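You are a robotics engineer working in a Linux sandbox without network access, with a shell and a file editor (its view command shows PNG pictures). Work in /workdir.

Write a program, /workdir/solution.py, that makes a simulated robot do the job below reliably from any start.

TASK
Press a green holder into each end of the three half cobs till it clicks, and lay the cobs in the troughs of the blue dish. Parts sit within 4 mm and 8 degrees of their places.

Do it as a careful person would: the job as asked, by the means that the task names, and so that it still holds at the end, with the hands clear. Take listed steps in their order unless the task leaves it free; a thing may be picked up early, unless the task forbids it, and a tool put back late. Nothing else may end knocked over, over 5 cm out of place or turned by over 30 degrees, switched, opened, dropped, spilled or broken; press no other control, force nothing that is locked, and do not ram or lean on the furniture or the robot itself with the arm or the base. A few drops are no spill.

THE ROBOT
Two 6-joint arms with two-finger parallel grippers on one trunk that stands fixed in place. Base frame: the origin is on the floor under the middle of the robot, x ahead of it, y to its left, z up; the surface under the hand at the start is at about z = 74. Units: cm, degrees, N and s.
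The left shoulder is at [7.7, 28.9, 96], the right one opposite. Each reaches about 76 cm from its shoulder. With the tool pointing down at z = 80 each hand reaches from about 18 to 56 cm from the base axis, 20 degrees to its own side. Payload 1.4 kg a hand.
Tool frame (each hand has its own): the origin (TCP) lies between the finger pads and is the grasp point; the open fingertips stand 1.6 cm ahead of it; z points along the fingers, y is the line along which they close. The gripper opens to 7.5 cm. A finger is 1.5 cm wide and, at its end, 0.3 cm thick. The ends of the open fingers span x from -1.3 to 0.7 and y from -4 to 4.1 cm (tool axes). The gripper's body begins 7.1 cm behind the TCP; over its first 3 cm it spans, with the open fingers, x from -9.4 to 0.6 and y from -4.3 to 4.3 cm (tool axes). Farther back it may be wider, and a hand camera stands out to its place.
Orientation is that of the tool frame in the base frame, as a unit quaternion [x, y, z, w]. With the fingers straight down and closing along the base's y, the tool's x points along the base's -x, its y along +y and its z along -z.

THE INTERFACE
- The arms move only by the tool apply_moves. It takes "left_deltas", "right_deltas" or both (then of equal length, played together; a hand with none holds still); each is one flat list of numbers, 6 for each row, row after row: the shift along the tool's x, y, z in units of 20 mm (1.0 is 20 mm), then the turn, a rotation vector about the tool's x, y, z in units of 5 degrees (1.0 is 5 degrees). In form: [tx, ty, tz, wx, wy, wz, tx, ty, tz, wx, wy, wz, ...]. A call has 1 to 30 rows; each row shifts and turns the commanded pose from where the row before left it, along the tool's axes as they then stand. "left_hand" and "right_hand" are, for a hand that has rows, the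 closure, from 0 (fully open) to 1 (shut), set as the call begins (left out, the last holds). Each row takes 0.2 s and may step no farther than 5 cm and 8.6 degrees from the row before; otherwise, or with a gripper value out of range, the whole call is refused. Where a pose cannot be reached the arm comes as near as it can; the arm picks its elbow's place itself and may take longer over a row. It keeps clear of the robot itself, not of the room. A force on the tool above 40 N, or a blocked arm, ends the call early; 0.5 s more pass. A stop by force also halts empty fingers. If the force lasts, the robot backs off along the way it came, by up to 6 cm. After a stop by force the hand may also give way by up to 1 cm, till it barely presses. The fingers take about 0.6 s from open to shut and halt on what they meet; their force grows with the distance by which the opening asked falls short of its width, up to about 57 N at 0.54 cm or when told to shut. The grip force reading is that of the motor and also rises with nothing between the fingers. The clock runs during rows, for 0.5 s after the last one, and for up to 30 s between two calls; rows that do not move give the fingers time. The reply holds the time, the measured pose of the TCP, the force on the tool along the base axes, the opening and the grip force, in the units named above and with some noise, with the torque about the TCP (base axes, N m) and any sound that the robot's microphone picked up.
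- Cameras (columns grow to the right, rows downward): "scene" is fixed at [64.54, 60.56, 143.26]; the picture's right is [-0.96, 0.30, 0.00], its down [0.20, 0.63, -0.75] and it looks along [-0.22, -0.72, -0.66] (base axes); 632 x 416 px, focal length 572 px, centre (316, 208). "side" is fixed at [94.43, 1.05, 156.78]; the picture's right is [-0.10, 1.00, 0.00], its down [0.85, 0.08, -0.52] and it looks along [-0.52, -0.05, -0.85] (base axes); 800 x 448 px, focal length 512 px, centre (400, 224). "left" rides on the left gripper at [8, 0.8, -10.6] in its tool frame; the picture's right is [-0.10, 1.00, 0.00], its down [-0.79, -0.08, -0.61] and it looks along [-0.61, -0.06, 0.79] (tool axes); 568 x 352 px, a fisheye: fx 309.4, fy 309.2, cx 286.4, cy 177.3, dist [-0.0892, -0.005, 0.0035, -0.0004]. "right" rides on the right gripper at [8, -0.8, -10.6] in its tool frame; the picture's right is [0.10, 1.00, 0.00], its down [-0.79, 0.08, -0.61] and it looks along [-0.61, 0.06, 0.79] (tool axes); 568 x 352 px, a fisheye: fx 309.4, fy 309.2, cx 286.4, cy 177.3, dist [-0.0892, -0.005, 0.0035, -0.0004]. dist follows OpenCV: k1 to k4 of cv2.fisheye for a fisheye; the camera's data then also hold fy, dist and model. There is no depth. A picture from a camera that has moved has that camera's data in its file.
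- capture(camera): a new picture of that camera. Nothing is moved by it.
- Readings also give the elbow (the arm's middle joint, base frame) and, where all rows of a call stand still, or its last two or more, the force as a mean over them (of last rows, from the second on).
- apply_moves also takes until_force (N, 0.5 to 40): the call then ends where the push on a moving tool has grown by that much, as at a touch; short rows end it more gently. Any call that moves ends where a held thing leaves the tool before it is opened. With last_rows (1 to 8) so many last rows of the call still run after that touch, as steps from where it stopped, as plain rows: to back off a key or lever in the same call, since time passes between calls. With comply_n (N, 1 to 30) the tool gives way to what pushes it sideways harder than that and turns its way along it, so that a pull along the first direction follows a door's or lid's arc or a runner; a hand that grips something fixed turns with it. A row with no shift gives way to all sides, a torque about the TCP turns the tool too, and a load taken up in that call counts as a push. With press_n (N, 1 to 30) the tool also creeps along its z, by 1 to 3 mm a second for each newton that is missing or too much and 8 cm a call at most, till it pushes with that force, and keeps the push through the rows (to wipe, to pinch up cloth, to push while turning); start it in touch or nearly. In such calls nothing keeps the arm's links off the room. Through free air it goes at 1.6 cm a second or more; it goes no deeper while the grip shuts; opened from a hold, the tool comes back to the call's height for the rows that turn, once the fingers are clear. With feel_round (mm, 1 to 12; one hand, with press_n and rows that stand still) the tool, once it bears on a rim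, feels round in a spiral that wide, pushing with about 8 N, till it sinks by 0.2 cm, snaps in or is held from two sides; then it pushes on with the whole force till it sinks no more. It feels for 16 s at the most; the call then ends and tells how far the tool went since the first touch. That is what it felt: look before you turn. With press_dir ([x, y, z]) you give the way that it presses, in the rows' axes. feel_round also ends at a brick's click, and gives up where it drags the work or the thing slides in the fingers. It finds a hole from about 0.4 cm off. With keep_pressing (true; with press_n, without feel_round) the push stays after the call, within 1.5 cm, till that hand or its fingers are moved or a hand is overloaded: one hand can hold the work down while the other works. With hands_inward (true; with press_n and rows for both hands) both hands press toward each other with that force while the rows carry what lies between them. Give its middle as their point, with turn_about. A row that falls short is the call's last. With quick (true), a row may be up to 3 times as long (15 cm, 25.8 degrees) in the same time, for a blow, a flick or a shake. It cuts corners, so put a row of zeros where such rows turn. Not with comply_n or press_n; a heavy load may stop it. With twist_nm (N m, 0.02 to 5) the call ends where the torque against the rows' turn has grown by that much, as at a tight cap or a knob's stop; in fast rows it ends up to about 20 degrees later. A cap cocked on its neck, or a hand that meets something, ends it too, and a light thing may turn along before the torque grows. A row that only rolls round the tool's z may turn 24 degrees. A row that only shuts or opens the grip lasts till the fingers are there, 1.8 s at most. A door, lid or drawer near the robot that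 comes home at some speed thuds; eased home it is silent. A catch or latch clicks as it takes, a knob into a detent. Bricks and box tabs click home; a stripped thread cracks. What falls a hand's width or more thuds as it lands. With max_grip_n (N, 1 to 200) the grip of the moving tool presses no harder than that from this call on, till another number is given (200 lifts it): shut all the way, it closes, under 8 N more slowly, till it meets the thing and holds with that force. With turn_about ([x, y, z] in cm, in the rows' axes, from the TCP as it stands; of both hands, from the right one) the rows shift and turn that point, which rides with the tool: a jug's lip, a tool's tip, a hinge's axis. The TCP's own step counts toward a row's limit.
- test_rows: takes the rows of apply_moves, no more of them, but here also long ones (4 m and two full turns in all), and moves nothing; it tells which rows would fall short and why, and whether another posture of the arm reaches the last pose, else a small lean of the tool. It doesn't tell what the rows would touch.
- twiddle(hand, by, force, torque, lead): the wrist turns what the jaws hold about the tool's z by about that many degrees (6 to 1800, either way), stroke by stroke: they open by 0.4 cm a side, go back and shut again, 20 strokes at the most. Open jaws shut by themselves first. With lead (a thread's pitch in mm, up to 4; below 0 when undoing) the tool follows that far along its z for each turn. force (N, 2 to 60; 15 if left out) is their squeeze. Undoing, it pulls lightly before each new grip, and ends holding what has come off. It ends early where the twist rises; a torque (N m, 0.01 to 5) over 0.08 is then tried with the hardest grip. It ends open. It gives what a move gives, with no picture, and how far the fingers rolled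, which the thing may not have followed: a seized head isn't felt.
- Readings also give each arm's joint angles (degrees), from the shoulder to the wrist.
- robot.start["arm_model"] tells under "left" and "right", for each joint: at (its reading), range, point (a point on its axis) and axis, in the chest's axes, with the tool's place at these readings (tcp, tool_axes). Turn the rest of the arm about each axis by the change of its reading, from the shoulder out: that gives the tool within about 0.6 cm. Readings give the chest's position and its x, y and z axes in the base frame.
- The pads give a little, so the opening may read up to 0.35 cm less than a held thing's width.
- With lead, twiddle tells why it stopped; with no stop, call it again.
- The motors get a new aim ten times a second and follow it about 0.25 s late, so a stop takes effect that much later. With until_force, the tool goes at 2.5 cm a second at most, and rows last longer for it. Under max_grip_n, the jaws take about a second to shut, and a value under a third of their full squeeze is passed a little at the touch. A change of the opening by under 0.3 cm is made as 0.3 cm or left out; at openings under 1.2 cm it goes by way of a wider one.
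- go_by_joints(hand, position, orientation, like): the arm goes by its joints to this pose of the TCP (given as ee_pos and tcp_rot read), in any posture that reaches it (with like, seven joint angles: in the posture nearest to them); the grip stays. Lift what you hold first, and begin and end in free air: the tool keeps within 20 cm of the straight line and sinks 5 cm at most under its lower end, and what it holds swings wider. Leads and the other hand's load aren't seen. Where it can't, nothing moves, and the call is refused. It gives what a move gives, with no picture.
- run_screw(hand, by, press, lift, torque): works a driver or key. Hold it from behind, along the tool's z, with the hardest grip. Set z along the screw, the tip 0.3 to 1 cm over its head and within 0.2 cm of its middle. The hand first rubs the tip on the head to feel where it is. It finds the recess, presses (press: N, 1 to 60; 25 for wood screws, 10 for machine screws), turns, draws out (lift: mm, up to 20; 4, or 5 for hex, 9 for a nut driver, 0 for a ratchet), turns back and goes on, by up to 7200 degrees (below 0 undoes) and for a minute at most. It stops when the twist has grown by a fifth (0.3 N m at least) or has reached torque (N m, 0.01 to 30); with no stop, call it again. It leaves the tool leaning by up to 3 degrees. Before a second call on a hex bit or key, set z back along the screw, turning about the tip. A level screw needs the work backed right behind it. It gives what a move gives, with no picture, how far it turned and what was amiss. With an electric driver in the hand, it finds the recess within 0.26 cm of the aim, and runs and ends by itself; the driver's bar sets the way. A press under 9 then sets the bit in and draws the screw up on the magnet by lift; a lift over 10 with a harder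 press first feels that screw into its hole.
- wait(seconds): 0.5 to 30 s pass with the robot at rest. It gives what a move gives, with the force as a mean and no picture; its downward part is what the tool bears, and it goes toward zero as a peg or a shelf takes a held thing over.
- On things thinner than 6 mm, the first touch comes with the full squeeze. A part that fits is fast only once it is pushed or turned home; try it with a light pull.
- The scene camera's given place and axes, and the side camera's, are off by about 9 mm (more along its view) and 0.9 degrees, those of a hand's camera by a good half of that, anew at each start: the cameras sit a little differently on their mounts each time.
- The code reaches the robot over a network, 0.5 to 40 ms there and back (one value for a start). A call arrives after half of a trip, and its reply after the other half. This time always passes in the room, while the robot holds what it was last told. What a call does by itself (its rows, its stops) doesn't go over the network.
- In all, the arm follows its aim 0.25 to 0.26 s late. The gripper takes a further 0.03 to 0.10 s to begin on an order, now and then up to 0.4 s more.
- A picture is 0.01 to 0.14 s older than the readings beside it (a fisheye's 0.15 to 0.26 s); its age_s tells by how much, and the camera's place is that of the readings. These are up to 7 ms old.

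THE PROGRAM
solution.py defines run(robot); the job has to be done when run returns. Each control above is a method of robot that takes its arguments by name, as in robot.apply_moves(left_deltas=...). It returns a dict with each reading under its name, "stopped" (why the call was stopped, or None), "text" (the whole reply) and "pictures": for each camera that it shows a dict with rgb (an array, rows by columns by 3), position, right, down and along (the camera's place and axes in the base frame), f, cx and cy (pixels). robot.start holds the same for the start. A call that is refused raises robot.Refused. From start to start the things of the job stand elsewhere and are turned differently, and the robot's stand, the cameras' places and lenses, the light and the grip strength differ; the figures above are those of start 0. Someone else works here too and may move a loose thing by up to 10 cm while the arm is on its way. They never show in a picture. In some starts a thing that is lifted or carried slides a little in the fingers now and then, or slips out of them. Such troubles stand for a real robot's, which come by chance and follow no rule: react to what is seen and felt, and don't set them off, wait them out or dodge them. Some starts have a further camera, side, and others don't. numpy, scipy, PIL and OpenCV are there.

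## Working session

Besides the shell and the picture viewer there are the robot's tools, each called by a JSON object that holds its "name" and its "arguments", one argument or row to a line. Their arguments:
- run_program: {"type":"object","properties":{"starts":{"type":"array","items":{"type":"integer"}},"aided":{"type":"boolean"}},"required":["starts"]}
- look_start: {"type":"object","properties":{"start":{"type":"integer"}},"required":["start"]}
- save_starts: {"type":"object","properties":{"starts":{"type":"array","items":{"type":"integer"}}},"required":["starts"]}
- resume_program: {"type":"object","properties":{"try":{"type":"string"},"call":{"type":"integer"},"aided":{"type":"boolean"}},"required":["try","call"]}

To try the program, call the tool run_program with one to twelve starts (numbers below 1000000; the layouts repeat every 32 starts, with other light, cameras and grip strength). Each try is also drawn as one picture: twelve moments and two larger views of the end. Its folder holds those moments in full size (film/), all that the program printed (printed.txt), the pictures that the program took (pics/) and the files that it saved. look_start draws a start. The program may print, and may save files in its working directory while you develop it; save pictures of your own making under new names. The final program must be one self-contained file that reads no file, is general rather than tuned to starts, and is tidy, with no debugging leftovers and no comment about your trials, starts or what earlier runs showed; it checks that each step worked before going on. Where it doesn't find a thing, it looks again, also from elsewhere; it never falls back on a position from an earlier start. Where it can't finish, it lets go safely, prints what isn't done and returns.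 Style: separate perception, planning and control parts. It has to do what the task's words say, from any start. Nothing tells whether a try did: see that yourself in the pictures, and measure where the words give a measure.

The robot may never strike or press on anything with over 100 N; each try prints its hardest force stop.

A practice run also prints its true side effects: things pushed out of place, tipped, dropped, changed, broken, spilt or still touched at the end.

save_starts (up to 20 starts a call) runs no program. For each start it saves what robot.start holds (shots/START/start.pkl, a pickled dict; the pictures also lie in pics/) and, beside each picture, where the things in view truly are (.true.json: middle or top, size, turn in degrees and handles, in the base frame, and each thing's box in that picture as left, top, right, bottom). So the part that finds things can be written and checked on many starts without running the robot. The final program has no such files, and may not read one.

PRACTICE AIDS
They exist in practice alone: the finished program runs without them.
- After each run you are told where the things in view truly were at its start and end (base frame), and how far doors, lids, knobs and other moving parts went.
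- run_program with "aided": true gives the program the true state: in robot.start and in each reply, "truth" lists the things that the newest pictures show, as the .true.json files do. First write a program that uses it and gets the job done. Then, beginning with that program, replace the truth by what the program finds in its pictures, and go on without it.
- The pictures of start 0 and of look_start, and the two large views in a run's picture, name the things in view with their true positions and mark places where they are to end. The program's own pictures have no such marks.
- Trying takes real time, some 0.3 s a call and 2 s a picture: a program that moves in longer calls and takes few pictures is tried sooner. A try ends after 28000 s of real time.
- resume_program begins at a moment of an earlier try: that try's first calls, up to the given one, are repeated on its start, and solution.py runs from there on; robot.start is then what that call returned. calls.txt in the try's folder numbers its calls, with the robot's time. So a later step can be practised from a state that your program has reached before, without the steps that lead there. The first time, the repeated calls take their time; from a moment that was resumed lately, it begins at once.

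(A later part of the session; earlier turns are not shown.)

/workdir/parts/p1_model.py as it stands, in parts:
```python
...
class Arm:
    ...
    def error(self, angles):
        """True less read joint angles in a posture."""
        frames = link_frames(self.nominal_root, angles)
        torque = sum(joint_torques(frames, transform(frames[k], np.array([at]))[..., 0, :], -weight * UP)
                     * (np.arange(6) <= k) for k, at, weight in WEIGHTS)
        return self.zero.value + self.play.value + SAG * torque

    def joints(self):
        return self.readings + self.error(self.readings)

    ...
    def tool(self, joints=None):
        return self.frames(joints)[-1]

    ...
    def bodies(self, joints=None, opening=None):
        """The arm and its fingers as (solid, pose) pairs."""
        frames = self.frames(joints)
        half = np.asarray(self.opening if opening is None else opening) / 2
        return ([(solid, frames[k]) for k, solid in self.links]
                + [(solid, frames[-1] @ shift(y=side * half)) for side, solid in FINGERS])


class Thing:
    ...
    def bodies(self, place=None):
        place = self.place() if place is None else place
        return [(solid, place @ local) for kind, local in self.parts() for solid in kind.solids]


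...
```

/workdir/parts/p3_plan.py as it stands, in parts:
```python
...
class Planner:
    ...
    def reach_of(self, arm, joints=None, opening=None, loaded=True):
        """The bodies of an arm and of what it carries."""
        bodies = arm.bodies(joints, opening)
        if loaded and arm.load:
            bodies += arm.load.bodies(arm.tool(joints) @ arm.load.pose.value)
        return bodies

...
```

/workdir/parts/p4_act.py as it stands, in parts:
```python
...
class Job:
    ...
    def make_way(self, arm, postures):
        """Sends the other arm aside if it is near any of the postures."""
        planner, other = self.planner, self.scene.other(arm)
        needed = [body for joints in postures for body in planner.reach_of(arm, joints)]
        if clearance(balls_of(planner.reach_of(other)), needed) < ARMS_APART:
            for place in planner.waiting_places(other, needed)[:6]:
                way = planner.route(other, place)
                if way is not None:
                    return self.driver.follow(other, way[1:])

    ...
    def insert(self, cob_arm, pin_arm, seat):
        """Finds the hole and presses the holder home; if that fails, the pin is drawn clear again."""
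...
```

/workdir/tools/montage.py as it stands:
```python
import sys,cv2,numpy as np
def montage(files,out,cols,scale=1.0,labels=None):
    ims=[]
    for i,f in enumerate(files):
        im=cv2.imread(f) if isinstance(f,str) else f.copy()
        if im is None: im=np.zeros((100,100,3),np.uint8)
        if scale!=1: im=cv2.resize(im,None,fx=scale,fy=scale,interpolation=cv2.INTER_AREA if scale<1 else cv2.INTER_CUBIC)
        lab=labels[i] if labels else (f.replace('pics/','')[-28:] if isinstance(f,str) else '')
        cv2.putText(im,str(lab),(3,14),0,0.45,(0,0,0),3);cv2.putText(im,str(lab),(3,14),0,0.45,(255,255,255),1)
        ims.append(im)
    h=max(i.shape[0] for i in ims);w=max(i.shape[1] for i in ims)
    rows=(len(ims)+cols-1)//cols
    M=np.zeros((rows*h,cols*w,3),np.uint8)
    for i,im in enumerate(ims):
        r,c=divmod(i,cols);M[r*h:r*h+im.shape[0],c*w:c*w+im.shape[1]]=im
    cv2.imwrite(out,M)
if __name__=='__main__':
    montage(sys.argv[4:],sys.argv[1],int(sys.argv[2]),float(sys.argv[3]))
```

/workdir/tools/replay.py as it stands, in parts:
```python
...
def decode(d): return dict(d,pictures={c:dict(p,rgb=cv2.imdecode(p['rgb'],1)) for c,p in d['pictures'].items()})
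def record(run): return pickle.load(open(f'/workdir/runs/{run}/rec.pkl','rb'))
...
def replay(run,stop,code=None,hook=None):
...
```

View /tmp/a.png

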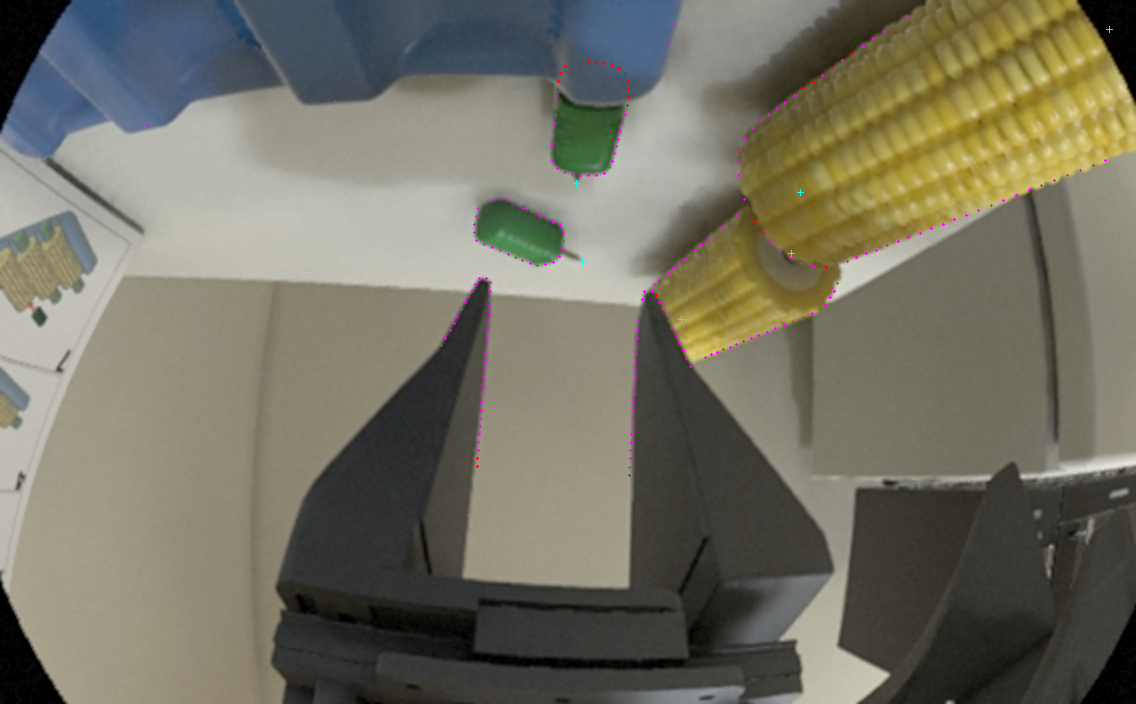

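```bash
cd /workdir && cat > /tmp/a2.py <<'E'
import sys; sys.path.insert(0,'/workdir/tools')
from replay import *
log=record('025_start111')
for n in list(range(783,838)):
    name,k,r=log[n]
    if name=='capture': continue
    print(n,name,len(k.get('left_deltas',[]))//6,'L',np.array(r['left_joint angles']) if 'left_joint angles' in r else None,np.array(r['left_ee_pos']),'F',np.array(r['left_wrist_force']),r['left_opening'],r['stopped'],[l for l in r['text'].split('\n') if not l.startswith(('left','right','time','chest'))][:3])
E
timeout 100 python3 /tmp/a2.py | cut -c1-260; grep -n "" runs/025_start111/printed.txt | head -5; ls runs/025_start111
```

```text
783 apply_moves 5 L [ 47.1  32.6   0.  127.2 -32.3  59.7 -73.9] [35.56 -8.75 81.79] F [ 7.3  9.  -4.3] 4.44 None ['stops so far: 1']
784 apply_moves 5 L [ 47.3  32.4   0.  127.4 -32.7  59.6 -74. ] [35.44 -8.94 82.  ] F [10.2  7.5 -5.2] 4.44 None ['stops so far: 1']
785 apply_moves 5 L [ 47.3  32.3   0.  127.4 -32.4  59.5 -74.4] [35.38 -8.93 82.05] F [10.6 11.8 -4. ] 4.44 None ['heard: snap', 'stops so far: 1']
786 apply_moves 22 L [ 46.8  33.1   0.  126.6 -32.2  60.4 -74.5] [36.14 -8.71 81.73] F [-0.7  0.   0. ] 4.44 None ['stops so far: 1']
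787 apply_moves 4 L [ 46.8  33.    0.  126.7 -32.3  60.5 -74.3] [36.1  -8.68 81.7 ] F [ 0.2 -1.5  0.1] 4.44 None ['stops so far: 1']
788 apply_moves 5 L [ 46.9  33.    0.  126.7 -32.3  60.5 -74.3] [36.06 -8.7  81.69] F [ 0.8 -0.3 -1.2] 4.44 None ['stops so far: 1']
789 apply_moves 8 L [ 46.9  33.1   0.  126.7 -32.3  60.5 -74.3] [36.05 -8.69 81.68] F [-0.4  0.7  0. ] 4.44 None ['stops so far: 1']
790 apply_moves 16 L [ 44.7  44.2   0.   75.5  49.1  65.1 -62.6] [37.24 -5.78 83.92] F [-0.2 -0.4 -2.1] 4.44 None ['stops so far: 1']
792 apply_moves 6 L [ 44.5  48.5   0.   76.7  43.4  65.3 -62.7] [37.91 -6.07 80.21] F [-0.4  0.  -0.7] 4.44 None ['stops so far: 1']
793 apply_moves 3 L [ 44.3  49.6   0.   75.8  44.4  65.8 -61.3] [37.92 -5.72 79.69] F [-1.8  0.7 -1.9] 4.44 None ['stops so far: 1']
794 apply_moves 3 L [ 44.3  49.6   0.   76.   44.6  66.7 -59.9] [37.83 -5.35 79.55] F [ 0.6 -0.6 -2.1] 4.44 None ['stops so far: 1']
795 apply_moves 3 L [ 44.3  49.7   0.   75.8  45.6  66.9 -59.9] [37.63 -5.08 79.52] F [-0.5 -0.1 -1.4] 4.44 None ['stops so far: 1']
796 apply_moves 3 L [ 44.3  49.7   0.   75.8  45.6  66.9 -60. ] [37.63 -5.07 79.52] F [-0.1 -1.1 -2. ] 4.44 None ['stops so far: 1']
797 apply_moves 3 L [ 44.2  49.7   0.   75.8  45.7  66.8 -59.6] [37.59 -5.   79.5 ] F [-0.1 -0.8 -2. ] 4.44 None ['stops so far: 1']
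798 apply_moves 3 L [ 44.2  49.7   0.   75.8  45.7  66.8 -59.6] [37.59 -5.   79.5 ] F [ 0.8 -0.6 -1.9] 4.44 None ['stops so far: 1']
799 apply_moves 3 L [ 44.2  49.7   0.   75.8  45.7  66.8 -59.6] [37.59 -5.   79.5 ] F [-0.9 -0.6 -1.5] 4.44 None ['stops so far: 1']
800 apply_moves 3 L [ 44.2  49.7   0.   75.8  45.7  66.8 -59.7] [37.63 -4.97 79.5 ] F [-0.5 -0.2 -1. ] 4.44 None ['stops so far: 1']
805 apply_moves 27 L [ 29.8  50.4   0.   64.3  57.1 114.1  67.9] [50.    8.31 83.86] F [-0.7  1.8 -2. ] 4.44 None ['stops so far: 1']
807 apply_moves 6 L [ 29.9  54.    0.   66.5  51.6 113.7  67.7] [50.13  8.07 79.98] F [ 0.6  0.3 -0.9] 4.44 None ['stops so far: 1']
808 apply_moves 3 L [ 29.8  55.    0.   65.7  53.8 115.   69.4] [49.76  8.76 79.57] F [-1.5  1.9 -1.1] 4.44 None ['stops so far: 1']
809 apply_moves 3 L [ 29.7  55.3   0.   65.   54.9 115.6  70.6] [49.77  9.04 79.58] F [-2.5  1.4 -1.1] 4.44 None ['stops so far: 1']
810 apply_moves 3 L [ 29.6  55.3   0.   65.1  54.9 115.6  70.6] [49.78  9.11 79.55] F [ 0.3 -0.1 -2.9] 4.44 None ['stops so far: 1']
811 apply_moves 3 L [ 29.7  55.4   0.   65.4  54.6 116.2  71. ] [49.77  9.14 79.41] F [-2.9  1.3 -1.9] 4.44 None ['stops so far: 1']
812 apply_moves 3 L [ 29.7  55.3   0.   65.4  54.6 116.2  71. ] [49.78  9.15 79.42] F [-0.1  0.3 -1.6] 4.44 None ['stops so far: 1']
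813 apply_moves 3 L [ 29.7  55.3   0.   65.4  54.6 116.2  71. ] [49.78  9.15 79.42] F [-0.2 -0.1 -1.8] 4.44 None ['stops so far: 1']
814 apply_moves 3 L [ 29.6  55.3   0.   65.4  54.6 116.2  71. ] [49.81  9.23 79.44] F [-0.1  0.9 -2.1] 4.44 None ['stops so far: 1']
815 apply_moves 3 L [ 29.5  55.3   0.   65.5  54.5 115.8  70.8] [49.81  9.25 79.43] F [ 5.1 -3.7 -2.2] 4.44 None ['stops so far: 1']
816 apply_moves 21 L [ 45.4  60.3   0.   47.5  37.8  78.9 -15.3] [ 46.71 -14.3   85.18] F [ 0.9 -0.9 -0.7] 4.23 None ['stops so far: 1']
821 apply_moves 7 L [ 45.7  59.5   0.   48.2  37.3  78.2 -15.9] [ 46.45 -14.57  85.59] F [-1.   0.9 -2.1] 4.23 None ['stops so far: 1']
826 apply_moves 7 L [ 45.6  60.3   0.   46.8  38.2  78.5 -15.3] [ 46.6  -14.57  85.53] F [-2.1  1.9 -2.5] 4.23 None ['stops so far: 1']
831 apply_moves 5 L [ 46.   59.8   0.   47.6  37.7  78.8 -15.4] [ 46.37 -14.73  85.6 ] F [-1.5  0.4 -1.4] 4.23 None ['stops so far: 1']
836 apply_moves 6 L [ 45.3  59.8   0.   47.1  38.3  78.6 -15.9] [ 46.81 -14.26  85.78] F [-0.2  0.9 -0.7] 4.23 None ['stops so far: 1']
1:cpu 153 snaps 6 ['Trouble: a holder is not where it was', 'Trouble: a holder is not where it was', 'Trouble: a holder is not where it was', 'Trouble: a holder is not where it was', 'Trouble: a cob is not where it was', 'Trouble: a holder is not where it was', 'Trouble: a holder is not where it was', 'Trouble: a holder is not where it was']
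calls.txt
film
film.png
log.txt
pics
printed.txt
rec.pkl
solution.pyTraceback (most recent call last):
  File "/tmp/a2.py", line 5, in <module>
    name,k,r=log[n]
             ~~~^^^
IndexError: list index out of range
```

```bash
cd /workdir && ls runs/025_start111/film; cat > /tmp/a3.py <<'E'
import sys; sys.path.insert(0,'/workdir/tools')
from replay import *
log=record('025_start111')
ims=[]
for n in list(range(786,837)):
    name,k,r=log[n]
    if name=='capture': print(n,k)
ns=[791,801,806,817,818]
for n in ns:
    r=decode(log[n][2]); c=list(r['pictures'])[0]; ims.append(np.ascontiguousarray(r['pictures'][c]['rgb'][...,::-1]))
r=decode(log[819][2]); c=list(r['pictures'])[0]; ims.append(np.ascontiguousarray(r['pictures'][c]['rgb'][...,::-1]))
ims=[cv2.resize(i,(568,352)) for i in ims]
cv2.imwrite('/tmp/a.png',np.vstack([np.hstack(ims[:3]),np.hstack(ims[3:])]))
E
timeout 100 python3 /tmp/a3.py | tr '\n' ' '
```

```text
00_0s.png
01_51s.png
02_158s.png
03_257s.png
04_339s.png
05_499s.png
06_724s.png
07_804s.png
08_929s.png
09_986s.png
10_1241s.png
11_1251s.png
791 {'camera': 'left'} 801 {'camera': 'left'} 802 {'camera': 'right'} 803 {'camera': 'scene'} 804 {'camera': 'side'} 806 {'camera': 'left'} 817 {'camera': 'left'} 818 {'camera': 'right'} 819 {'camera': 'scene'} 820 {'camera': 'side'} 822 {'camera': 'left'} 823 {'camera': 'right'} 824 {'camera': 'scene'} 825 {'camera': 'side'} 827 {'camera': 'left'} 828 {'camera': 'right'} 829 {'camera': 'scene'} 830 {'camera': 'side'} 832 {'camera': 'left'} 833 {'camera': 'right'} 834 {'camera': 'scene'} 835 {'camera': 'side'} 
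```

View /tmp/a.png

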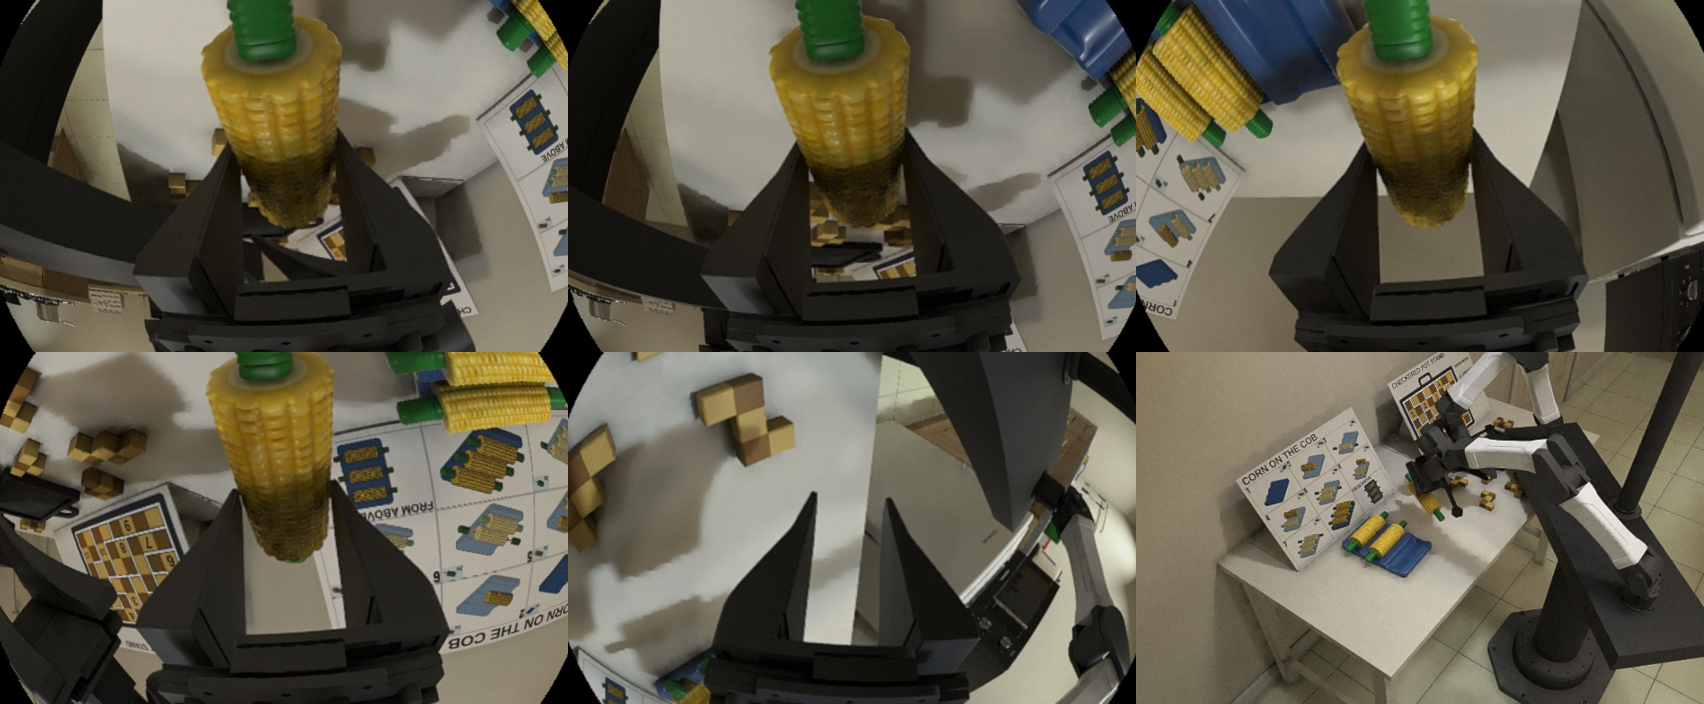

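```bash
cd /workdir && awk '/^531 /,0' runs/025_start111/log.txt | grep -v "lying\|things\|not where" | cut -c1-200 | head -90; cat src/dev.py | head -80
```

```text
531 t841 take L c13[61. 20.] slant30/open5.6/sc0.6
   attach [-0.22  0.71] t30.1 w4.45 lean0 tip1.16
   held 541 cob m0.58 w4.45 [-0.15  0.91] t30.2  true-est [-0.73 -1.03  0.03] hole [ 0.9 -4.7]
542 t854 take R h18[ 53. -21.] slant13/open4.0/sc2.8
   attach [-0.57  0.92] t13.0 w1.72 lean-0 tip0.04
   held 550 holder m1.00 w1.72 [-0.57  0.92] t13.0  true-est [-1.35 -0.78 -0.14] hole other m1.00
551 t868 press L R
   held 553 cob m0.58 w4.45 [-0.17  0.93] t30.0  true-est [-1.43 -0.55  0.28] hole [ 3.2 -0.6] other mnan
   held 554 holder m0.82 w1.72 [-0.56  0.9 ] t13.0  true-est [-1.18 -0.43  0.08] hole [ 3.8 -5.8] other m0.13
   held 556 cob m0.70 w4.45 [-0.07  0.76] t30.5  true-est [-1.26 -0.5   0.12] hole [ 2.9 -0.4] other mnan
   held 557 holder m0.82 w1.72 [-0.55  0.9 ] t13.2  true-est [-1.18 -0.43 -0.01] hole [ 0.9 -1.5] other mnan
   ! 572 heard: snap
   push 0:-1.07(0.1,0.3) 0:-0.77(-0.1,0.4) 0:-0.50(0.0,0.3) 0:-0.19(-0.0,0.1) 0:0.11(0.1,0.0) 0:0.34(-0.1,-0.2) 0:0.49(-0.0,-0.3) 2:0.78(-0.0,-0.2) 4:0.92 6:1.46 8:1.56 10:1.60(-0.1,0.1) 12:1.89(-0.1,
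577 t907 take R h17[59.  8.] slant40/open4.0/sc2.1
580 t915 recover
592 t925 take R h17[59.  8.] slant40/open4.0/sc2.0
594 t928 recover
606 t937 take R h17[60.  9.] slant40/open4.0/sc1.5
608 t940 recover
620 t952 take R h17[60.  9.] slant40/open4.0/sc1.3
Trouble: the holder lies the other way round
622 t954 recover
634 t968 take R h17[60.  9.] slant40/open4.0/sc1.6
636 t971 recover
648 t982 take R h17[59.  8.] slant40/open4.0/sc2.0
650 t985 recover
662 t998 take R h17[60.  9.] slant40/open4.0/sc1.2
   attach [-0.29  1.02] t40.5 w1.70 lean-0 tip-0.04
   held 671 holder m0.67 w1.70 [-0.29  1.02] t40.5  true-est [-2.32 -1.98 -0.15] hole other mnan
672 t1012 press L R
   held 675 cob m0.74 w4.45 [0.26 0.68] t27.6  true-est [-0.91 -1.08 -0.18] hole other mnan
   held 676 holder m0.44 w1.70 [0.42 1.46] t45.8  true-est [-1.19 -2.01  0.6 ] hole [-3.2 -0.8] other mnan
   held 678 cob m0.67 w4.45 [0.12 0.91] t27.8  true-est [-0.94 -0.81 -0.11] hole other mnan
   held 679 holder m0.46 w1.70 [0.42 1.46] t45.8  true-est [-1.35 -2.12  0.67] hole other mnan
   push 0:-0.87(0.0,0.2) 0:-0.51(0.1,0.4) 0:-0.16(0.2,0.3) 0:0.17(0.1,0.0) 0:0.39(0.0,-0.2) 0:0.66(0.0,-0.3) 0:0.99(-0.0,-0.2) 2:1.52 4:1.54 6:1.53 8:1.52 10:1.51 12:1.48 0:1.10(0.2,-0.3) 0:-0.19(0.2,
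   held 696 cob m0.70 w4.45 [0.12 0.91] t27.8  true-est [-1.   -0.76 -0.05] hole other mnan
   held 697 holder m0.36 w1.70 [0.42 1.46] t45.8  true-est [-1.36 -2.08  0.61] hole other m1.00
   ! 720 stopped in row 4 (left hand): the arm was blocked; the commanded pose is now the measured one
Trouble: stopped in row 4 (left hand): the arm was blocked; the commanded pose is now the measured one
   push 0:-1.02(0.0,0.4) 0:-0.73(0.0,0.4) 0:-0.38(-0.0,0.3) 0:-0.10(-0.0,-0.2) 0:0.27(-0.0,-0.1) 0:0.50(0.1,-0.2) 0:0.86(0.1,-0.0) 2:1.69(0.1,0.4) 4:1.67(0.1,0.4) 6:1.65(0.1,0.4) 8:1.66(0.1,0.4) 10:1.
Trouble: the holder did not click in
726 t1093 recover
730 t1093 set_aside R
730 t1093 carry R
   held 730 holder m0.00 w1.70 [0.42 1.46] t45.8  true-est [-0.94 -2.32  0.53] hole other m1.00
747 t1121 take R h17[ 43. -10.] slant20/open4.0/sc3.2
   attach [-0.48  0.94] t20.0 w1.72 lean-1 tip-0.01
   held 761 holder m1.00 w1.72 [-0.48  0.94] t20.0  true-est [-1.43 -0.7  -0.09] hole other m0.92
762 t1145 press L R
   held 765 cob m0.69 w4.44 [0.08 1.03] t27.1  true-est [-1.14 -0.77 -0.3 ] hole other mnan
   held 766 holder m0.77 w1.72 [-0.45  0.94] t20.3  true-est [-1.44 -0.38 -0.15] hole [-1.7  0.3] other mnan
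   held 768 cob m0.61 w4.44 [0.07 1.05] t27.1  true-est [-1.16 -0.74 -0.27] hole other mnan
   held 769 holder m0.74 w1.72 [-0.46  0.94] t20.5  true-est [-1.39 -0.49 -0.17] hole [ 0.7 -0.7] other mnan
   ! 785 heard: snap
   push 0:-0.85(-0.0,0.3) 0:-0.68(0.0,0.4) 0:-0.42(0.0,0.3) 0:-0.09(-0.0,0.1) 0:0.23(0.1,0.0) 0:0.54(0.1,-0.1) 0:0.67(0.0,-0.1) 2:0.83(-0.0,0.2) 4:1.13(-0.1,0.2) 6:1.59(-0.1,0.2) 8:1.70(-0.1,0.2) 10:1
790 t1196 lay L
790 t1196 set_aside L
790 t1196 carry L
   held 791 cob m0.53 w4.44 [0.08 1.06] t27.0  true-est [-1.35 -0.3   0.01] hole
   settle 793 8 [-0.42  0.45  1.54] [0. 0. 0. 0. 0. 0.]
Trouble: something is in the way of the left hand
801 t1212 recover
805 t1212 lay L
805 t1212 set_aside L
805 t1212 carry L
   held 806 cob m0.78 w4.44 [0.13 1.04] t26.7  true-est [-1.26 -0.97 -0.06] hole
   settle 808 8 [ 0.43 -0.14  1.41] [0. 0. 0. 0. 0. 0.]
Trouble: something is in the way of the left hand
816 t1231 set_aside L
816 t1231 carry L
Trouble: the left arm did not get to where it was sent
817 t1236 recover
821 t1236 set_aside L
821 t1236 carry L
Trouble: the left arm did not get to where it was sent
822 t1240 recover
826 t1240 set_aside L
826 t1240 carry L
Trouble: the left arm did not get to where it was sent
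827 t1244 recover
831 t1244 set_aside L
831 t1244 carry L
Trouble: the left arm did not get to where it was sent
832 t1248 recover
836 t1248 set_aside L
836 t1248 carry L
Trouble: the left arm did not get to where it was sent
Not done: a cob has 2 of its 2 holders and lies 16.2 cm off a trough

import pickle as _pk, traceback as _tb
np.set_printoptions(precision=2, suppress=True, linewidth=220)
_KIND = {'corn dish': DISH, 'half corn cob': COB, 'corn holder': HOLDER}


class _Rec:
    def __init__(s, robot):
        s.r = robot; s.start = robot.start; s.Refused = robot.Refused; s.log = []; s.last = robot.start
        s.log.append(('start', {}, s.strip(robot.start)))
    def strip(s, d):
        o = dict(d); o['pictures'] = {c: dict(p, rgb=cv2.imencode('.png', p['rgb'])[1]) for c, p in d.get('pictures', {}).items()}
        return o
    def __getattr__(s, n):
        def f(**k):
            d = getattr(s.r, n)(**k); s.last = dict(s.last, **d); s.log.append((n, k, s.strip(d)))
            for l in d.get('text', '').split('\n'):
                if l.startswith('heard') or l.startswith('stopped') or 'short' in l or 'reach' in l: print('   !', len(s.log) - 1, l[:200])
            return d
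        return f


def _truth(rec, thing):
    T = [t for t in rec.last.get('truth', []) if _KIND.get(t['name']) is thing.kind]
    if not T: return ''
    c = (thing.place() @ shift(1.1 * (thing.kind is HOLDER)))[:3, 3]
    t = min(T, key=lambda t: np.linalg.norm(t['centre'] - c))
    return f" true-est {t['centre'] - c}"


def _instrument(job, rec, after=None):
    sc = job.scene
    def nm(a):
        if isinstance(a, Arm): return a.name[0].upper()
        if isinstance(a, Thing): return a.kind.name[0] + str(a.pose.slot.start // 6) + str(a.place()[:2, 3].round(0))
        if isinstance(a, Grip): return 'slant%.0f/open%.1f/sc%.1f' % (a.slant, a.opening, a.score)
        return ''
    def wrap(o, name, post=None, pre=True):
        f = getattr(o, name)
        def g(*a, **k):
            if pre: print('%d t%.0f' % (len(rec.log), rec.last['time']), name, *filter(None, map(nm, a)), flush=True)
            try: return f(*a, **k)
            finally:
                if post: post(*a)
        setattr(o, name, g)
    for n in ('take', 'press', 'lay', 'rake', 'set_aside', 'carry', 'recover', 'review'): wrap(job, n)
    show = lambda *a: print('   things', ' '.join('%s%s' % (nm(t), 'v%.1f' % t.pin_votes if t.kind is HOLDER else '') for t in sc.things), 'missing', [t.kind.name for t in sc.missing])
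    at = sc.attach
    def attach(t, a): at(t, a); print('   attach', t.pose.value[[0, 2], 3], 't%.1f' % np.degrees(np.arcsin(t.pose.value[2, 0])), 'w%.2f' % a.opening, 'lean%.0f' % np.degrees(np.arcsin(a.tool()[2, 1])), 'tip%.2f' % (balls_of(a.bodies()) @ (0, 0, 1, -1) - TABLE).min())
    sc.attach = attach
    wrap(job, 'survey', show); wrap(job, 'hunt', show)
    wrap(job, 'check_lying', lambda a, t, *_: print('   lying', len(rec.log) - 1, t.kind.name, 'm%.2f' % t.match, 'v%.2f' % t.pin_votes if t.kind is HOLDER else '', _truth(rec, t), 'misfit %.2f %.1f' % tuple(sc.misfit(t) / np.array([1, DEG])) if len(t.holders) == 2 else ''), False)
    wrap(job, 'check_held', lambda a: a.load and (a.load.kind is COB or sc.other(a).load) and print('   held', len(rec.log) - 1, a.load.kind.name, 'm%.2f' % a.load.match, 'w%.2f' % a.opening, a.load.pose.value[[0, 2], 3], 't%.1f' % np.degrees(np.arcsin(a.load.pose.value[2, 0])), _truth(rec, a.load), 'hole', *job.hole, *(['other m%.2f' % sc.other(a).load.match] if sc.other(a).load else [])), False)
    push = Press.push
    def p(self, f, d):
        r = push(self, f, d); TR.append('%.0f:%.2f' % (f, r[0]) + ('(%.1f,%.1f)' % tuple(r[1:]) if np.hypot(*r[1:]) > .15 or f == 0 else '')); return r
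    Press.push = p; TR = []
    def flush(*a):
        if TR: print('   push', *TR); TR.clear()
    lu = job.line_up
    job.line_up = lambda *a: (flush(), lu(*a))
    wrap(job, 'insert', flush, False)
    st = job.driver.settle
    def settle(a, tol):
        n = len(rec.log)
        try: st(a, tol)
        finally:
            if len(rec.log) - n > 5: print('   settle', n, len(rec.log) - n, (a.tool() - a.tool(job.driver.goals[a]))[:3, 3], np.degrees(job.driver.trims[a]).round(1))
    job.driver.settle = settle; job.hole = []
    fh = sc.find_holes
    def holes(pic):
        r = fh(pic); job.hole = [(px - pic.pixels((c.place() @ mouth(e))[None, :3, 3])[0]).round(1) for c, e, px in r] if getattr(job, 'hp', None) is not pic else job.hole; job.hp = pic; return r
    sc.find_holes = holes


def run(robot):
    _watchdog(2400)
    rec = _Rec(robot); job = Job(rec); _instrument(job, rec); t0 = _time.process_time()
    import contextlib
    with open('log.txt', 'w', buffering=1) as f, contextlib.redirect_stdout(f):
```

```bash
cd /workdir && cat > /tmp/a4.py <<'E'
import sys; sys.path.insert(0,'/workdir/tools')
from replay import *
def hook(job,r,G):
    pl=job.driver.play
    def play(*a,**k):
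        try: return pl(*a,**k)
        finally:
            if r.n>=786:
                L,R=job.scene.arms
                print(r.n,'aim-read',np.degrees(job.driver.aims[L]-L.readings),'err',np.degrees(L.error(L.readings)),'goal-true',np.degrees(job.driver.goals[L]-L.joints()),'tool',L.tool()[:3,3],'gap arms %.1f'%G['clearance'](G['balls_of'](L.bodies()),R.bodies()), 'low %.2f'%((G['balls_of'](job.planner.reach_of(L))@[0,0,1,-1]).min()-74))
    job.driver.play=play
job,r,G=replay('025_start111',836,hook=hook)
for a in job.scene.arms: print(a.name,np.degrees(a.readings),np.degrees(a.zero.value),G['to_step'](G['inverse'](a.nominal_root)@a.root.value)*[1,1,1,57,57,57])
print(record('025_start111')[816][2]['text'])
E
OMP_NUM_THREADS=1 OPENBLAS_NUM_THREADS=1 timeout 550 python3 /tmp/a4.py | cut -c1-260 | grep -v "^Trouble"
```

```text
786 aim-read [-0.55  2.05 -2.35  2.06 -3.16 -2.22] err [ 0.86  0.06  1.63 -6.7   0.25 -1.14] goal-true [-0.55  2.64 -1.95  3.89 -3.38 -2.51] tool [36.16 -8.55 83.78] gap arms 3.6 low 5.92
787 aim-read [-0.48  2.03 -2.63  2.58 -2.95 -2.01] err [ 0.86  0.06  1.63 -6.7   0.25 -1.14] goal-true [-0.48  2.63 -2.23  4.41 -3.18 -2.3 ] tool [36.12 -8.52 83.76] gap arms 3.6 low 5.90
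788 aim-read [-0.47  2.05 -2.53  2.27 -3.09 -2.16] err [ 0.86  0.06  1.63 -6.7   0.25 -1.14] goal-true [-0.47  2.64 -2.12  4.1  -3.32 -2.45] tool [36.08 -8.54 83.74] gap arms 3.2 low 5.88
789 aim-read [-0.4   2.07 -2.6   2.35 -2.88 -2.07] err [ 0.86  0.06  1.63 -6.7   0.25 -1.14] goal-true [-0.4   2.66 -2.19  4.18 -3.11 -2.36] tool [36.07 -8.53 83.73] gap arms 4.0 low 5.88
790 aim-read [ 0.31  4.83 -5.78  3.1  -1.04 -2.81] err [ 0.86  0.16  1.59 -7.19  0.21 -1.11] goal-true [ 0.31  5.44 -5.43  3.41 -1.37 -2.81] tool [38.23 -6.56 84.38] gap arms 4.0 low 6.96
792 aim-read [ 0.26  4.11 -4.14  2.1  -1.17 -3.02] err [ 0.63  0.13  1.72 -7.02  0.45 -1.06] goal-true [ 0.25  4.71 -3.81  2.4  -1.49 -3.02] tool [38.58 -6.87 80.66] gap arms 4.0 low 3.22
793 aim-read [ 0.21  3.99 -4.46  2.55 -1.6  -3.44] err [ 0.63  0.13  1.72 -7.03  0.45 -1.06] goal-true [ 0.05  3.58 -2.82  1.43 -1.03 -1.62] tool [38.6  -6.53 80.08] gap arms 4.0 low 2.71
794 aim-read [ 0.28  3.93 -4.52  2.98 -1.24 -3.02] err [ 0.63  0.13  1.72 -7.04  0.46 -1.06] goal-true [ 0.1   3.53 -2.89  1.01 -0.06 -0.24] tool [38.51 -6.17 79.92] gap arms 4.0 low 2.62
795 aim-read [ 0.32  3.91 -4.48  2.75 -1.16 -3.11] err [ 0.63  0.13  1.72 -7.05  0.46 -1.06] goal-true [ 0.07  3.5  -2.85  0.19  0.06 -0.18] tool [38.32 -5.91 79.85] gap arms 4.0 low 2.60
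796 aim-read [ 0.35  3.92 -4.5   2.88 -1.13 -3.23] err [ 0.63  0.13  1.72 -7.05  0.46 -1.06] goal-true [ 0.06  3.52 -2.88  0.2   0.05 -0.19] tool [38.32 -5.9  79.85] gap arms 4.0 low 2.60
797 aim-read [ 0.33  3.84 -4.4   2.74 -1.16 -3.18] err [ 0.63  0.13  1.72 -7.06  0.46 -1.06] goal-true [ 0.01  3.44 -2.77 -0.05 -0.01 -0.03] tool [38.28 -5.83 79.82] gap arms 4.0 low 2.57
798 aim-read [ 0.33  3.84 -4.4   2.71 -1.17 -3.2 ] err [ 0.63  0.13  1.72 -7.06  0.46 -1.06] goal-true [ 0.01  3.44 -2.77 -0.05 -0.01 -0.03] tool [38.28 -5.83 79.82] gap arms 4.0 low 2.57
799 aim-read [ 0.34  3.84 -4.4   2.68 -1.17 -3.22] err [ 0.63  0.13  1.72 -7.06  0.46 -1.06] goal-true [ 0.01  3.44 -2.77 -0.05 -0.01 -0.03] tool [38.28 -5.83 79.82] gap arms 4.0 low 2.57
800 aim-read [ 0.27  3.83 -4.37  2.65 -1.18 -3.14] err [ 0.63  0.13  1.72 -7.06  0.46 -1.06] goal-true [-0.06  3.42 -2.74 -0.05 -0.01  0.07] tool [38.32 -5.8  79.82] gap arms 4.0 low 2.57
805 aim-read [ 0.19  3.93 -4.52  5.16 -2.55 -3.21] err [ 0.77 -0.02  1.86 -6.67  0.74 -0.76] goal-true [ 0.19  4.53 -4.19  5.27 -2.17 -3.22] tool [50.85  8.02 84.2 ] gap arms 4.0 low 6.96
807 aim-read [ 0.21  3.32 -3.21  4.49 -2.72 -3.25] err [ 0.78  0.08  1.69 -6.94  0.48 -1.  ] goal-true [ 0.21  3.91 -2.89  4.6  -2.34 -3.26] tool [51.15  7.78 80.37] gap arms 4.0 low 3.10
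808 aim-read [ 0.26  3.41 -3.82  5.13 -2.8  -3.56] err [ 0.78  0.08  1.69 -6.97  0.49 -1.  ] goal-true [ 0.13  3.01 -2.2   2.51 -1.02 -1.61] tool [50.78  8.46 79.87] gap arms 4.0 low 2.63
809 aim-read [ 0.24  3.06 -3.18  4.79 -2.76 -3.32] err [ 0.78  0.08  1.69 -6.99  0.5  -1.  ] goal-true [ 0.03  2.66 -1.56  1.44 -0.38 -0.41] tool [50.79  8.74 79.85] gap arms 4.0 low 2.58
810 aim-read [ 0.18  3.12 -3.37  4.95 -3.   -3.65] err [ 0.78  0.08  1.69 -6.98  0.5  -1.  ] goal-true [-0.05  2.71 -1.75  1.6  -0.38 -0.49] tool [50.8   8.81 79.82] gap arms 4.0 low 2.55
811 aim-read [ 0.3   2.95 -3.43  4.97 -2.68 -3.32] err [ 0.78  0.08  1.69 -6.99  0.5  -1.  ] goal-true [ 0.1   2.54 -1.81  1.63  0.16  0.14] tool [50.79  8.84 79.68] gap arms 4.0 low 2.37
812 aim-read [ 0.34  2.95 -3.41  4.96 -2.59 -3.25] err [ 0.78  0.08  1.69 -6.99  0.5  -1.  ] goal-true [ 0.08  2.54 -1.79  1.62  0.16  0.12] tool [50.8   8.85 79.69] gap arms 4.0 low 2.38
813 aim-read [ 0.39  2.95 -3.41  4.96 -2.49 -3.18] err [ 0.78  0.08  1.69 -6.99  0.5  -1.  ] goal-true [ 0.08  2.54 -1.79  1.62  0.16  0.12] tool [50.8   8.85 79.69] gap arms 4.0 low 2.38
814 aim-read [ 0.34  3.01 -3.49  5.02 -2.41 -3.22] err [ 0.78  0.08  1.69 -6.99  0.5  -1.  ] goal-true [-0.01  2.61 -1.87  1.68  0.15  0.01] tool [50.83  8.93 79.71] gap arms 4.0 low 2.40
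815 aim-read [ 0.16  3.02 -3.47  5.   -2.76 -3.3 ] err [ 0.78  0.08  1.69 -6.99  0.5  -1.  ] goal-true [-0.19  2.62 -1.85  1.66 -0.29 -0.08] tool [50.83  8.96 79.7 ] gap arms 4.0 low 2.43
816 aim-read [  0.59   7.26 -10.88   5.5   -1.64  -1.37] err [ 0.78  0.14  1.66 -6.6   0.28 -0.99] goal-true [  0.59   8.02 -10.44   6.51  -1.78  -1.37] tool [ 47.5  -14.83  86.22] gap arms 2.2 low 7.92
821 aim-read [  0.55   7.68 -11.27   5.67  -2.17  -1.86] err [ 1.04  0.28  1.73 -6.61  0.18 -1.04] goal-true [  0.55   8.44 -10.82   6.67  -2.3   -1.86] tool [ 47.43 -14.86  86.47] gap arms 2.2 low 8.14
826 aim-read [ 0.47  6.85 -9.71  4.76 -2.06 -1.58] err [ 1.04  0.3   1.73 -6.68  0.21 -0.98] goal-true [ 0.47  7.61 -9.27  5.76 -2.19 -1.58] tool [ 47.6  -14.89  86.4 ] gap arms 2.1 low 8.09
831 aim-read [  0.8    7.39 -10.76   5.49  -1.6   -1.61] err [ 1.1   0.34  1.76 -6.68  0.21 -0.95] goal-true [  0.8    8.15 -10.31   6.49  -1.74  -1.61] tool [ 47.4  -15.01  86.44] gap arms 2.0 low 8.12
836 aim-read [  0.33   7.32 -10.16   4.8   -2.04  -2.11] err [ 0.92  0.36  1.75 -6.75  0.38 -0.93] goal-true [ 0.33  8.08 -9.72  5.81 -2.18 -2.11] tool [ 47.69 -14.71  86.61] gap arms 2.3 low 8.30
Not done: a cob has 2 of its 2 holders and lies 16.2 cm off a trough
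left [-45.32  59.83  47.1   38.34  11.4   15.91] [ 0.87 -0.4   1.85 -7.28  0.34 -1.04] [-1.19  0.1   0.51 -0.16 -0.48  0.21]
right [  5.27  21.7  117.1   60.33 -37.58 -37.81] [ 0.49  0.81  0.01  1.74  0.67 -3.07] [ 2.17  0.59 -0.09  0.33 -1.05  0.12]
time: 1236.2
left_ee_pos: [46.71, -14.3, 85.18]
left_tcp_rot: [0.505, 0.806, -0.166, 0.261]
left_wrist_force: [0.9, -0.9, -0.7]
left_mean force: [2.81, -3.1, -1.51]
left_wrist_torque: [0.04, 0.06, 0.0]
left_opening: 4.23
left_finger_force: 57.4
left_joint angles: [45.4, 60.3, 0.0, 47.5, 37.8, 78.9, -15.3]
left_elbow: [23.49, 12.2, 109.1]
right_ee_pos: [27.02, -20.01, 86.19]
right_tcp_rot: [-0.293, 0.888, 0.35, -0.062]
right_wrist_force: [0.7, 0.0, -0.2]
right_mean force: [0.7, 0.23, -0.45]
right_wrist_torque: [0.02, 0.0, 0.02]
right_opening: 3.21
right_finger_force: 0.0
right_joint angles: [5.3, 21.8, 0.0, 117.0, 60.5, 52.4, -37.9]
right_elbow: [17.72, -28.9, 120.5]
left joints allow a turn about the tool's z of: [100.0, -130.0]
right joints allow a turn about the tool's z of: [160.0, -80.0]
chest position: [-0.0, 0.03, 96.01]
chest axes: [[1.0, 0.0, 0.0], [0.0, 1.0, 0.0], [0.0, 0.0, 1.0]]
stops so far: 1
```

```bash
cd /workdir && grep -c go_by_joints runs/*/calls.txt | grep -v ":0"; grep -l "stopped in row" runs/*/log.txt; grep -h "stopped in row" runs/*/log.txt | grep -v Trouble | cut -c1-150; cat > /tmp/a5.py <<'E'
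import sys; sys.path.insert(0,'/workdir/tools')
from replay import *
log=record('025_start111')
for n in range(714,727):
    name,k,r=log[n]
    if name=='capture': continue
    print(n,len(k.get('left_deltas',[]))//6,np.array(r['left_joint angles']),np.array(r['left_ee_pos']),np.array(r['left_wrist_force']),np.array(r['right_joint angles']),r['stopped'])
print(log[720][2]['text'])
E
python3 /tmp/a5.py | cut -c1-250
```

```text
runs/021_start0/calls.txt:6
runs/014_start13/log.txt
runs/014_start7/log.txt
runs/015_start13/log.txt
runs/018_start19/log.txt
runs/020_start2/log.txt
runs/020_start5/log.txt
runs/022_start5/log.txt
runs/023_start23/log.txt
runs/024_start36/log.txt
runs/024_start79/log.txt
runs/025_start111/log.txt
   ! 339 stopped in row 5 (left hand): the held thing left the tool; the commanded pose is now the measured one
   ! 556 stopped in row 4 (left hand): the arm was blocked; the commanded pose is now the measured one
   ! 760 stopped in row 5 (right hand): the force on the tool passed its limit at 40 N (the readings are from after the stop); the commanded pose is n
   ! 1344 stopped in row 6 (right hand): the held thing left the tool; the commanded pose is now the measured one
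   ! 407 stopped in row 7 (left hand): the held thing left the tool; the commanded pose is now the measured one
   ! 70 stopped in row 6 (left hand): the held thing left the tool; the commanded pose is now the measured one
   ! 9 stopped in row 20 (left hand): the arm was blocked (forearm on something outside); the commanded pose is now the measured one
   ! 31 stopped in row 12 (left hand): the force on the tool passed its limit at 40 N (the readings are from after the stop); the commanded pose is no
   ! 42 stopped in row 5 (left hand): the arm was blocked (forearm on something outside); the commanded pose is now the measured one
   ! 72 stopped in row 17 (left hand): the arm was blocked (hand on something outside); the commanded pose is now the measured one
   ! 81 stopped in row 13 (left hand): the arm was blocked (hand on something outside); the commanded pose is now the measured one
   ! 90 stopped in row 12 (left hand): the arm was blocked; the commanded pose is now the measured one
   ! 99 stopped in row 15 (left hand): the arm was blocked (hand on something outside); the commanded pose is now the measured one
   ! 418 stopped in row 7 (left hand): the arm was blocked (arm near the other arm); the commanded pose is now the measured one
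   ! 961 stopped in row 5 (right hand): the arm was blocked; the commanded pose is now the measured one
   ! 225 stopped in row 7 (left hand): the held thing left the tool; the commanded pose is now the measured one
   ! 63 stopped in row 4 (left hand): the held thing left the tool; the commanded pose is now the measured one
   ! 301 stopped in row 2 (left hand): the held thing left the tool; the commanded pose is now the measured one
   ! 473 stopped in row 5 (left hand): the held thing left the tool; the commanded pose is now the measured one
   ! 720 stopped in row 4 (left hand): the arm was blocked; the commanded pose is now the measured one
714 5 [ 28.1  39.2   0.  125.1 -34.2  63.7 -80.4] [47.69  3.79 78.3 ] [ 6.9 17.7 -3.4] [ 17.8  54.5   0.   71.7  46.5  35.1 -27.8] None
715 5 [ 28.1  39.2   0.  125.1 -34.5  63.5 -80.2] [47.71  3.69 78.33] [ 7.4 18.2 -3.4] [ 17.8  54.5   0.   71.4  46.8  35.  -28.2] None
716 5 [ 28.2  39.3   0.  125.  -34.1  63.4 -80.2] [47.62  3.66 78.26] [ 7.2 22.6 -2.4] [ 17.9  54.6   0.   71.6  46.4  34.9 -28.1] None
717 5 [ 28.2  39.3   0.  124.8 -34.1  63.2 -79.8] [47.66  3.52 78.36] [ 7.3 23.6 -4. ] [ 17.8  54.5   0.   71.4  46.5  34.8 -28.1] None
718 5 [ 28.2  39.2   0.  124.9 -34.2  63.2 -79.9] [47.63  3.5  78.38] [ 9.8 23.8 -3.5] [ 17.8  54.6   0.   71.3  46.4  34.8 -28.2] None
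719 5 [ 28.3  39.2   0.  125.  -34.2  63.1 -79.9] [47.6   3.49 78.41] [10.2 25.7 -3.8] [ 17.9  54.7   0.   71.1  46.5  34.6 -28.4] None
720 5 [ 28.8  39.8   0.  125.3 -31.3  67.  -78.6] [46.86  4.67 76.66] [-1.5  0.9  0. ] [ 17.9  55.    0.   71.2  49.   37.  -28.5] stopped in row 4 (left hand): the arm was blocked; the commanded pose is now the measured one
721 5 [ 28.4  39.7   0.  125.2 -33.3  63.3 -79. ] [47.01  3.7  77.54] [ 0.2 -1.4 -3. ] [ 17.8  55.    0.   71.2  46.8  35.6 -28.5] None
722 6 [ 28.4  39.7   0.  125.2 -33.3  63.2 -79. ] [47.    3.68 77.55] [ 0.8 -0.1 -2.6] [ 15.2  54.1   0.   73.8  48.5  34.8 -33. ] None
723 5 [ 27.8  39.7   0.  125.1 -33.8  65.  -79.1] [47.77  4.48 77.67] [ 0.1  0.4 -2.2] [ 14.7  54.    0.   74.5  49.8  35.4 -33.3] None
724 5 [ 28.3  39.6   0.  125.2 -34.2  63.  -79.1] [47.27  3.56 77.93] [-0.1  0.5 -2.3] [ 15.   53.7   0.   74.6  48.   34.7 -32.9] None
725 6 [ 28.3  39.6   0.  125.2 -34.2  63.  -79.1] [47.27  3.56 77.94] [ 0.3  0.7 -2.3] [ 12.1  47.9   0.   83.7  48.5  34.6 -36.3] None
time: 1084.8
left_ee_pos: [46.86, 4.67, 76.66]
left_tcp_rot: [0.772, 0.471, -0.005, 0.426]
left_wrist_force: [-1.5, 0.9, 0.0]
left_wrist_torque: [0.05, 0.06, 0.05]
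left_opening: 4.45
left_finger_force: 57.3
left_joint angles: [28.8, 39.8, 0.0, 125.3, -31.3, 67.0, -78.6]
left_elbow: [22.61, 20.89, 116.3]
right_ee_pos: [44.8, -4.88, 82.13]
right_tcp_rot: [-0.369, 0.815, 0.44, 0.078]
right_wrist_force: [0.3, -0.2, 0.2]
right_wrist_torque: [-0.09, -0.04, 0.01]
right_opening: 1.7
right_finger_force: 58.3
right_joint angles: [17.9, 55.0, 0.0, 71.2, 49.0, 37.0, -28.5]
right_elbow: [28.5, -22.71, 111.11]
left joints allow a turn about the tool's z of: [30.0, -200.0]
right joints allow a turn about the tool's z of: [150.0, -90.0]
chest position: [-0.0, 0.03, 96.01]
chest axes: [[1.0, 0.0, 0.0], [0.0, 1.0, 0.0], [0.0, 0.0, 1.0]]
stops so far: 1
stopped in row 4 (left hand): the arm was blocked; the commanded pose is now the measured one
```

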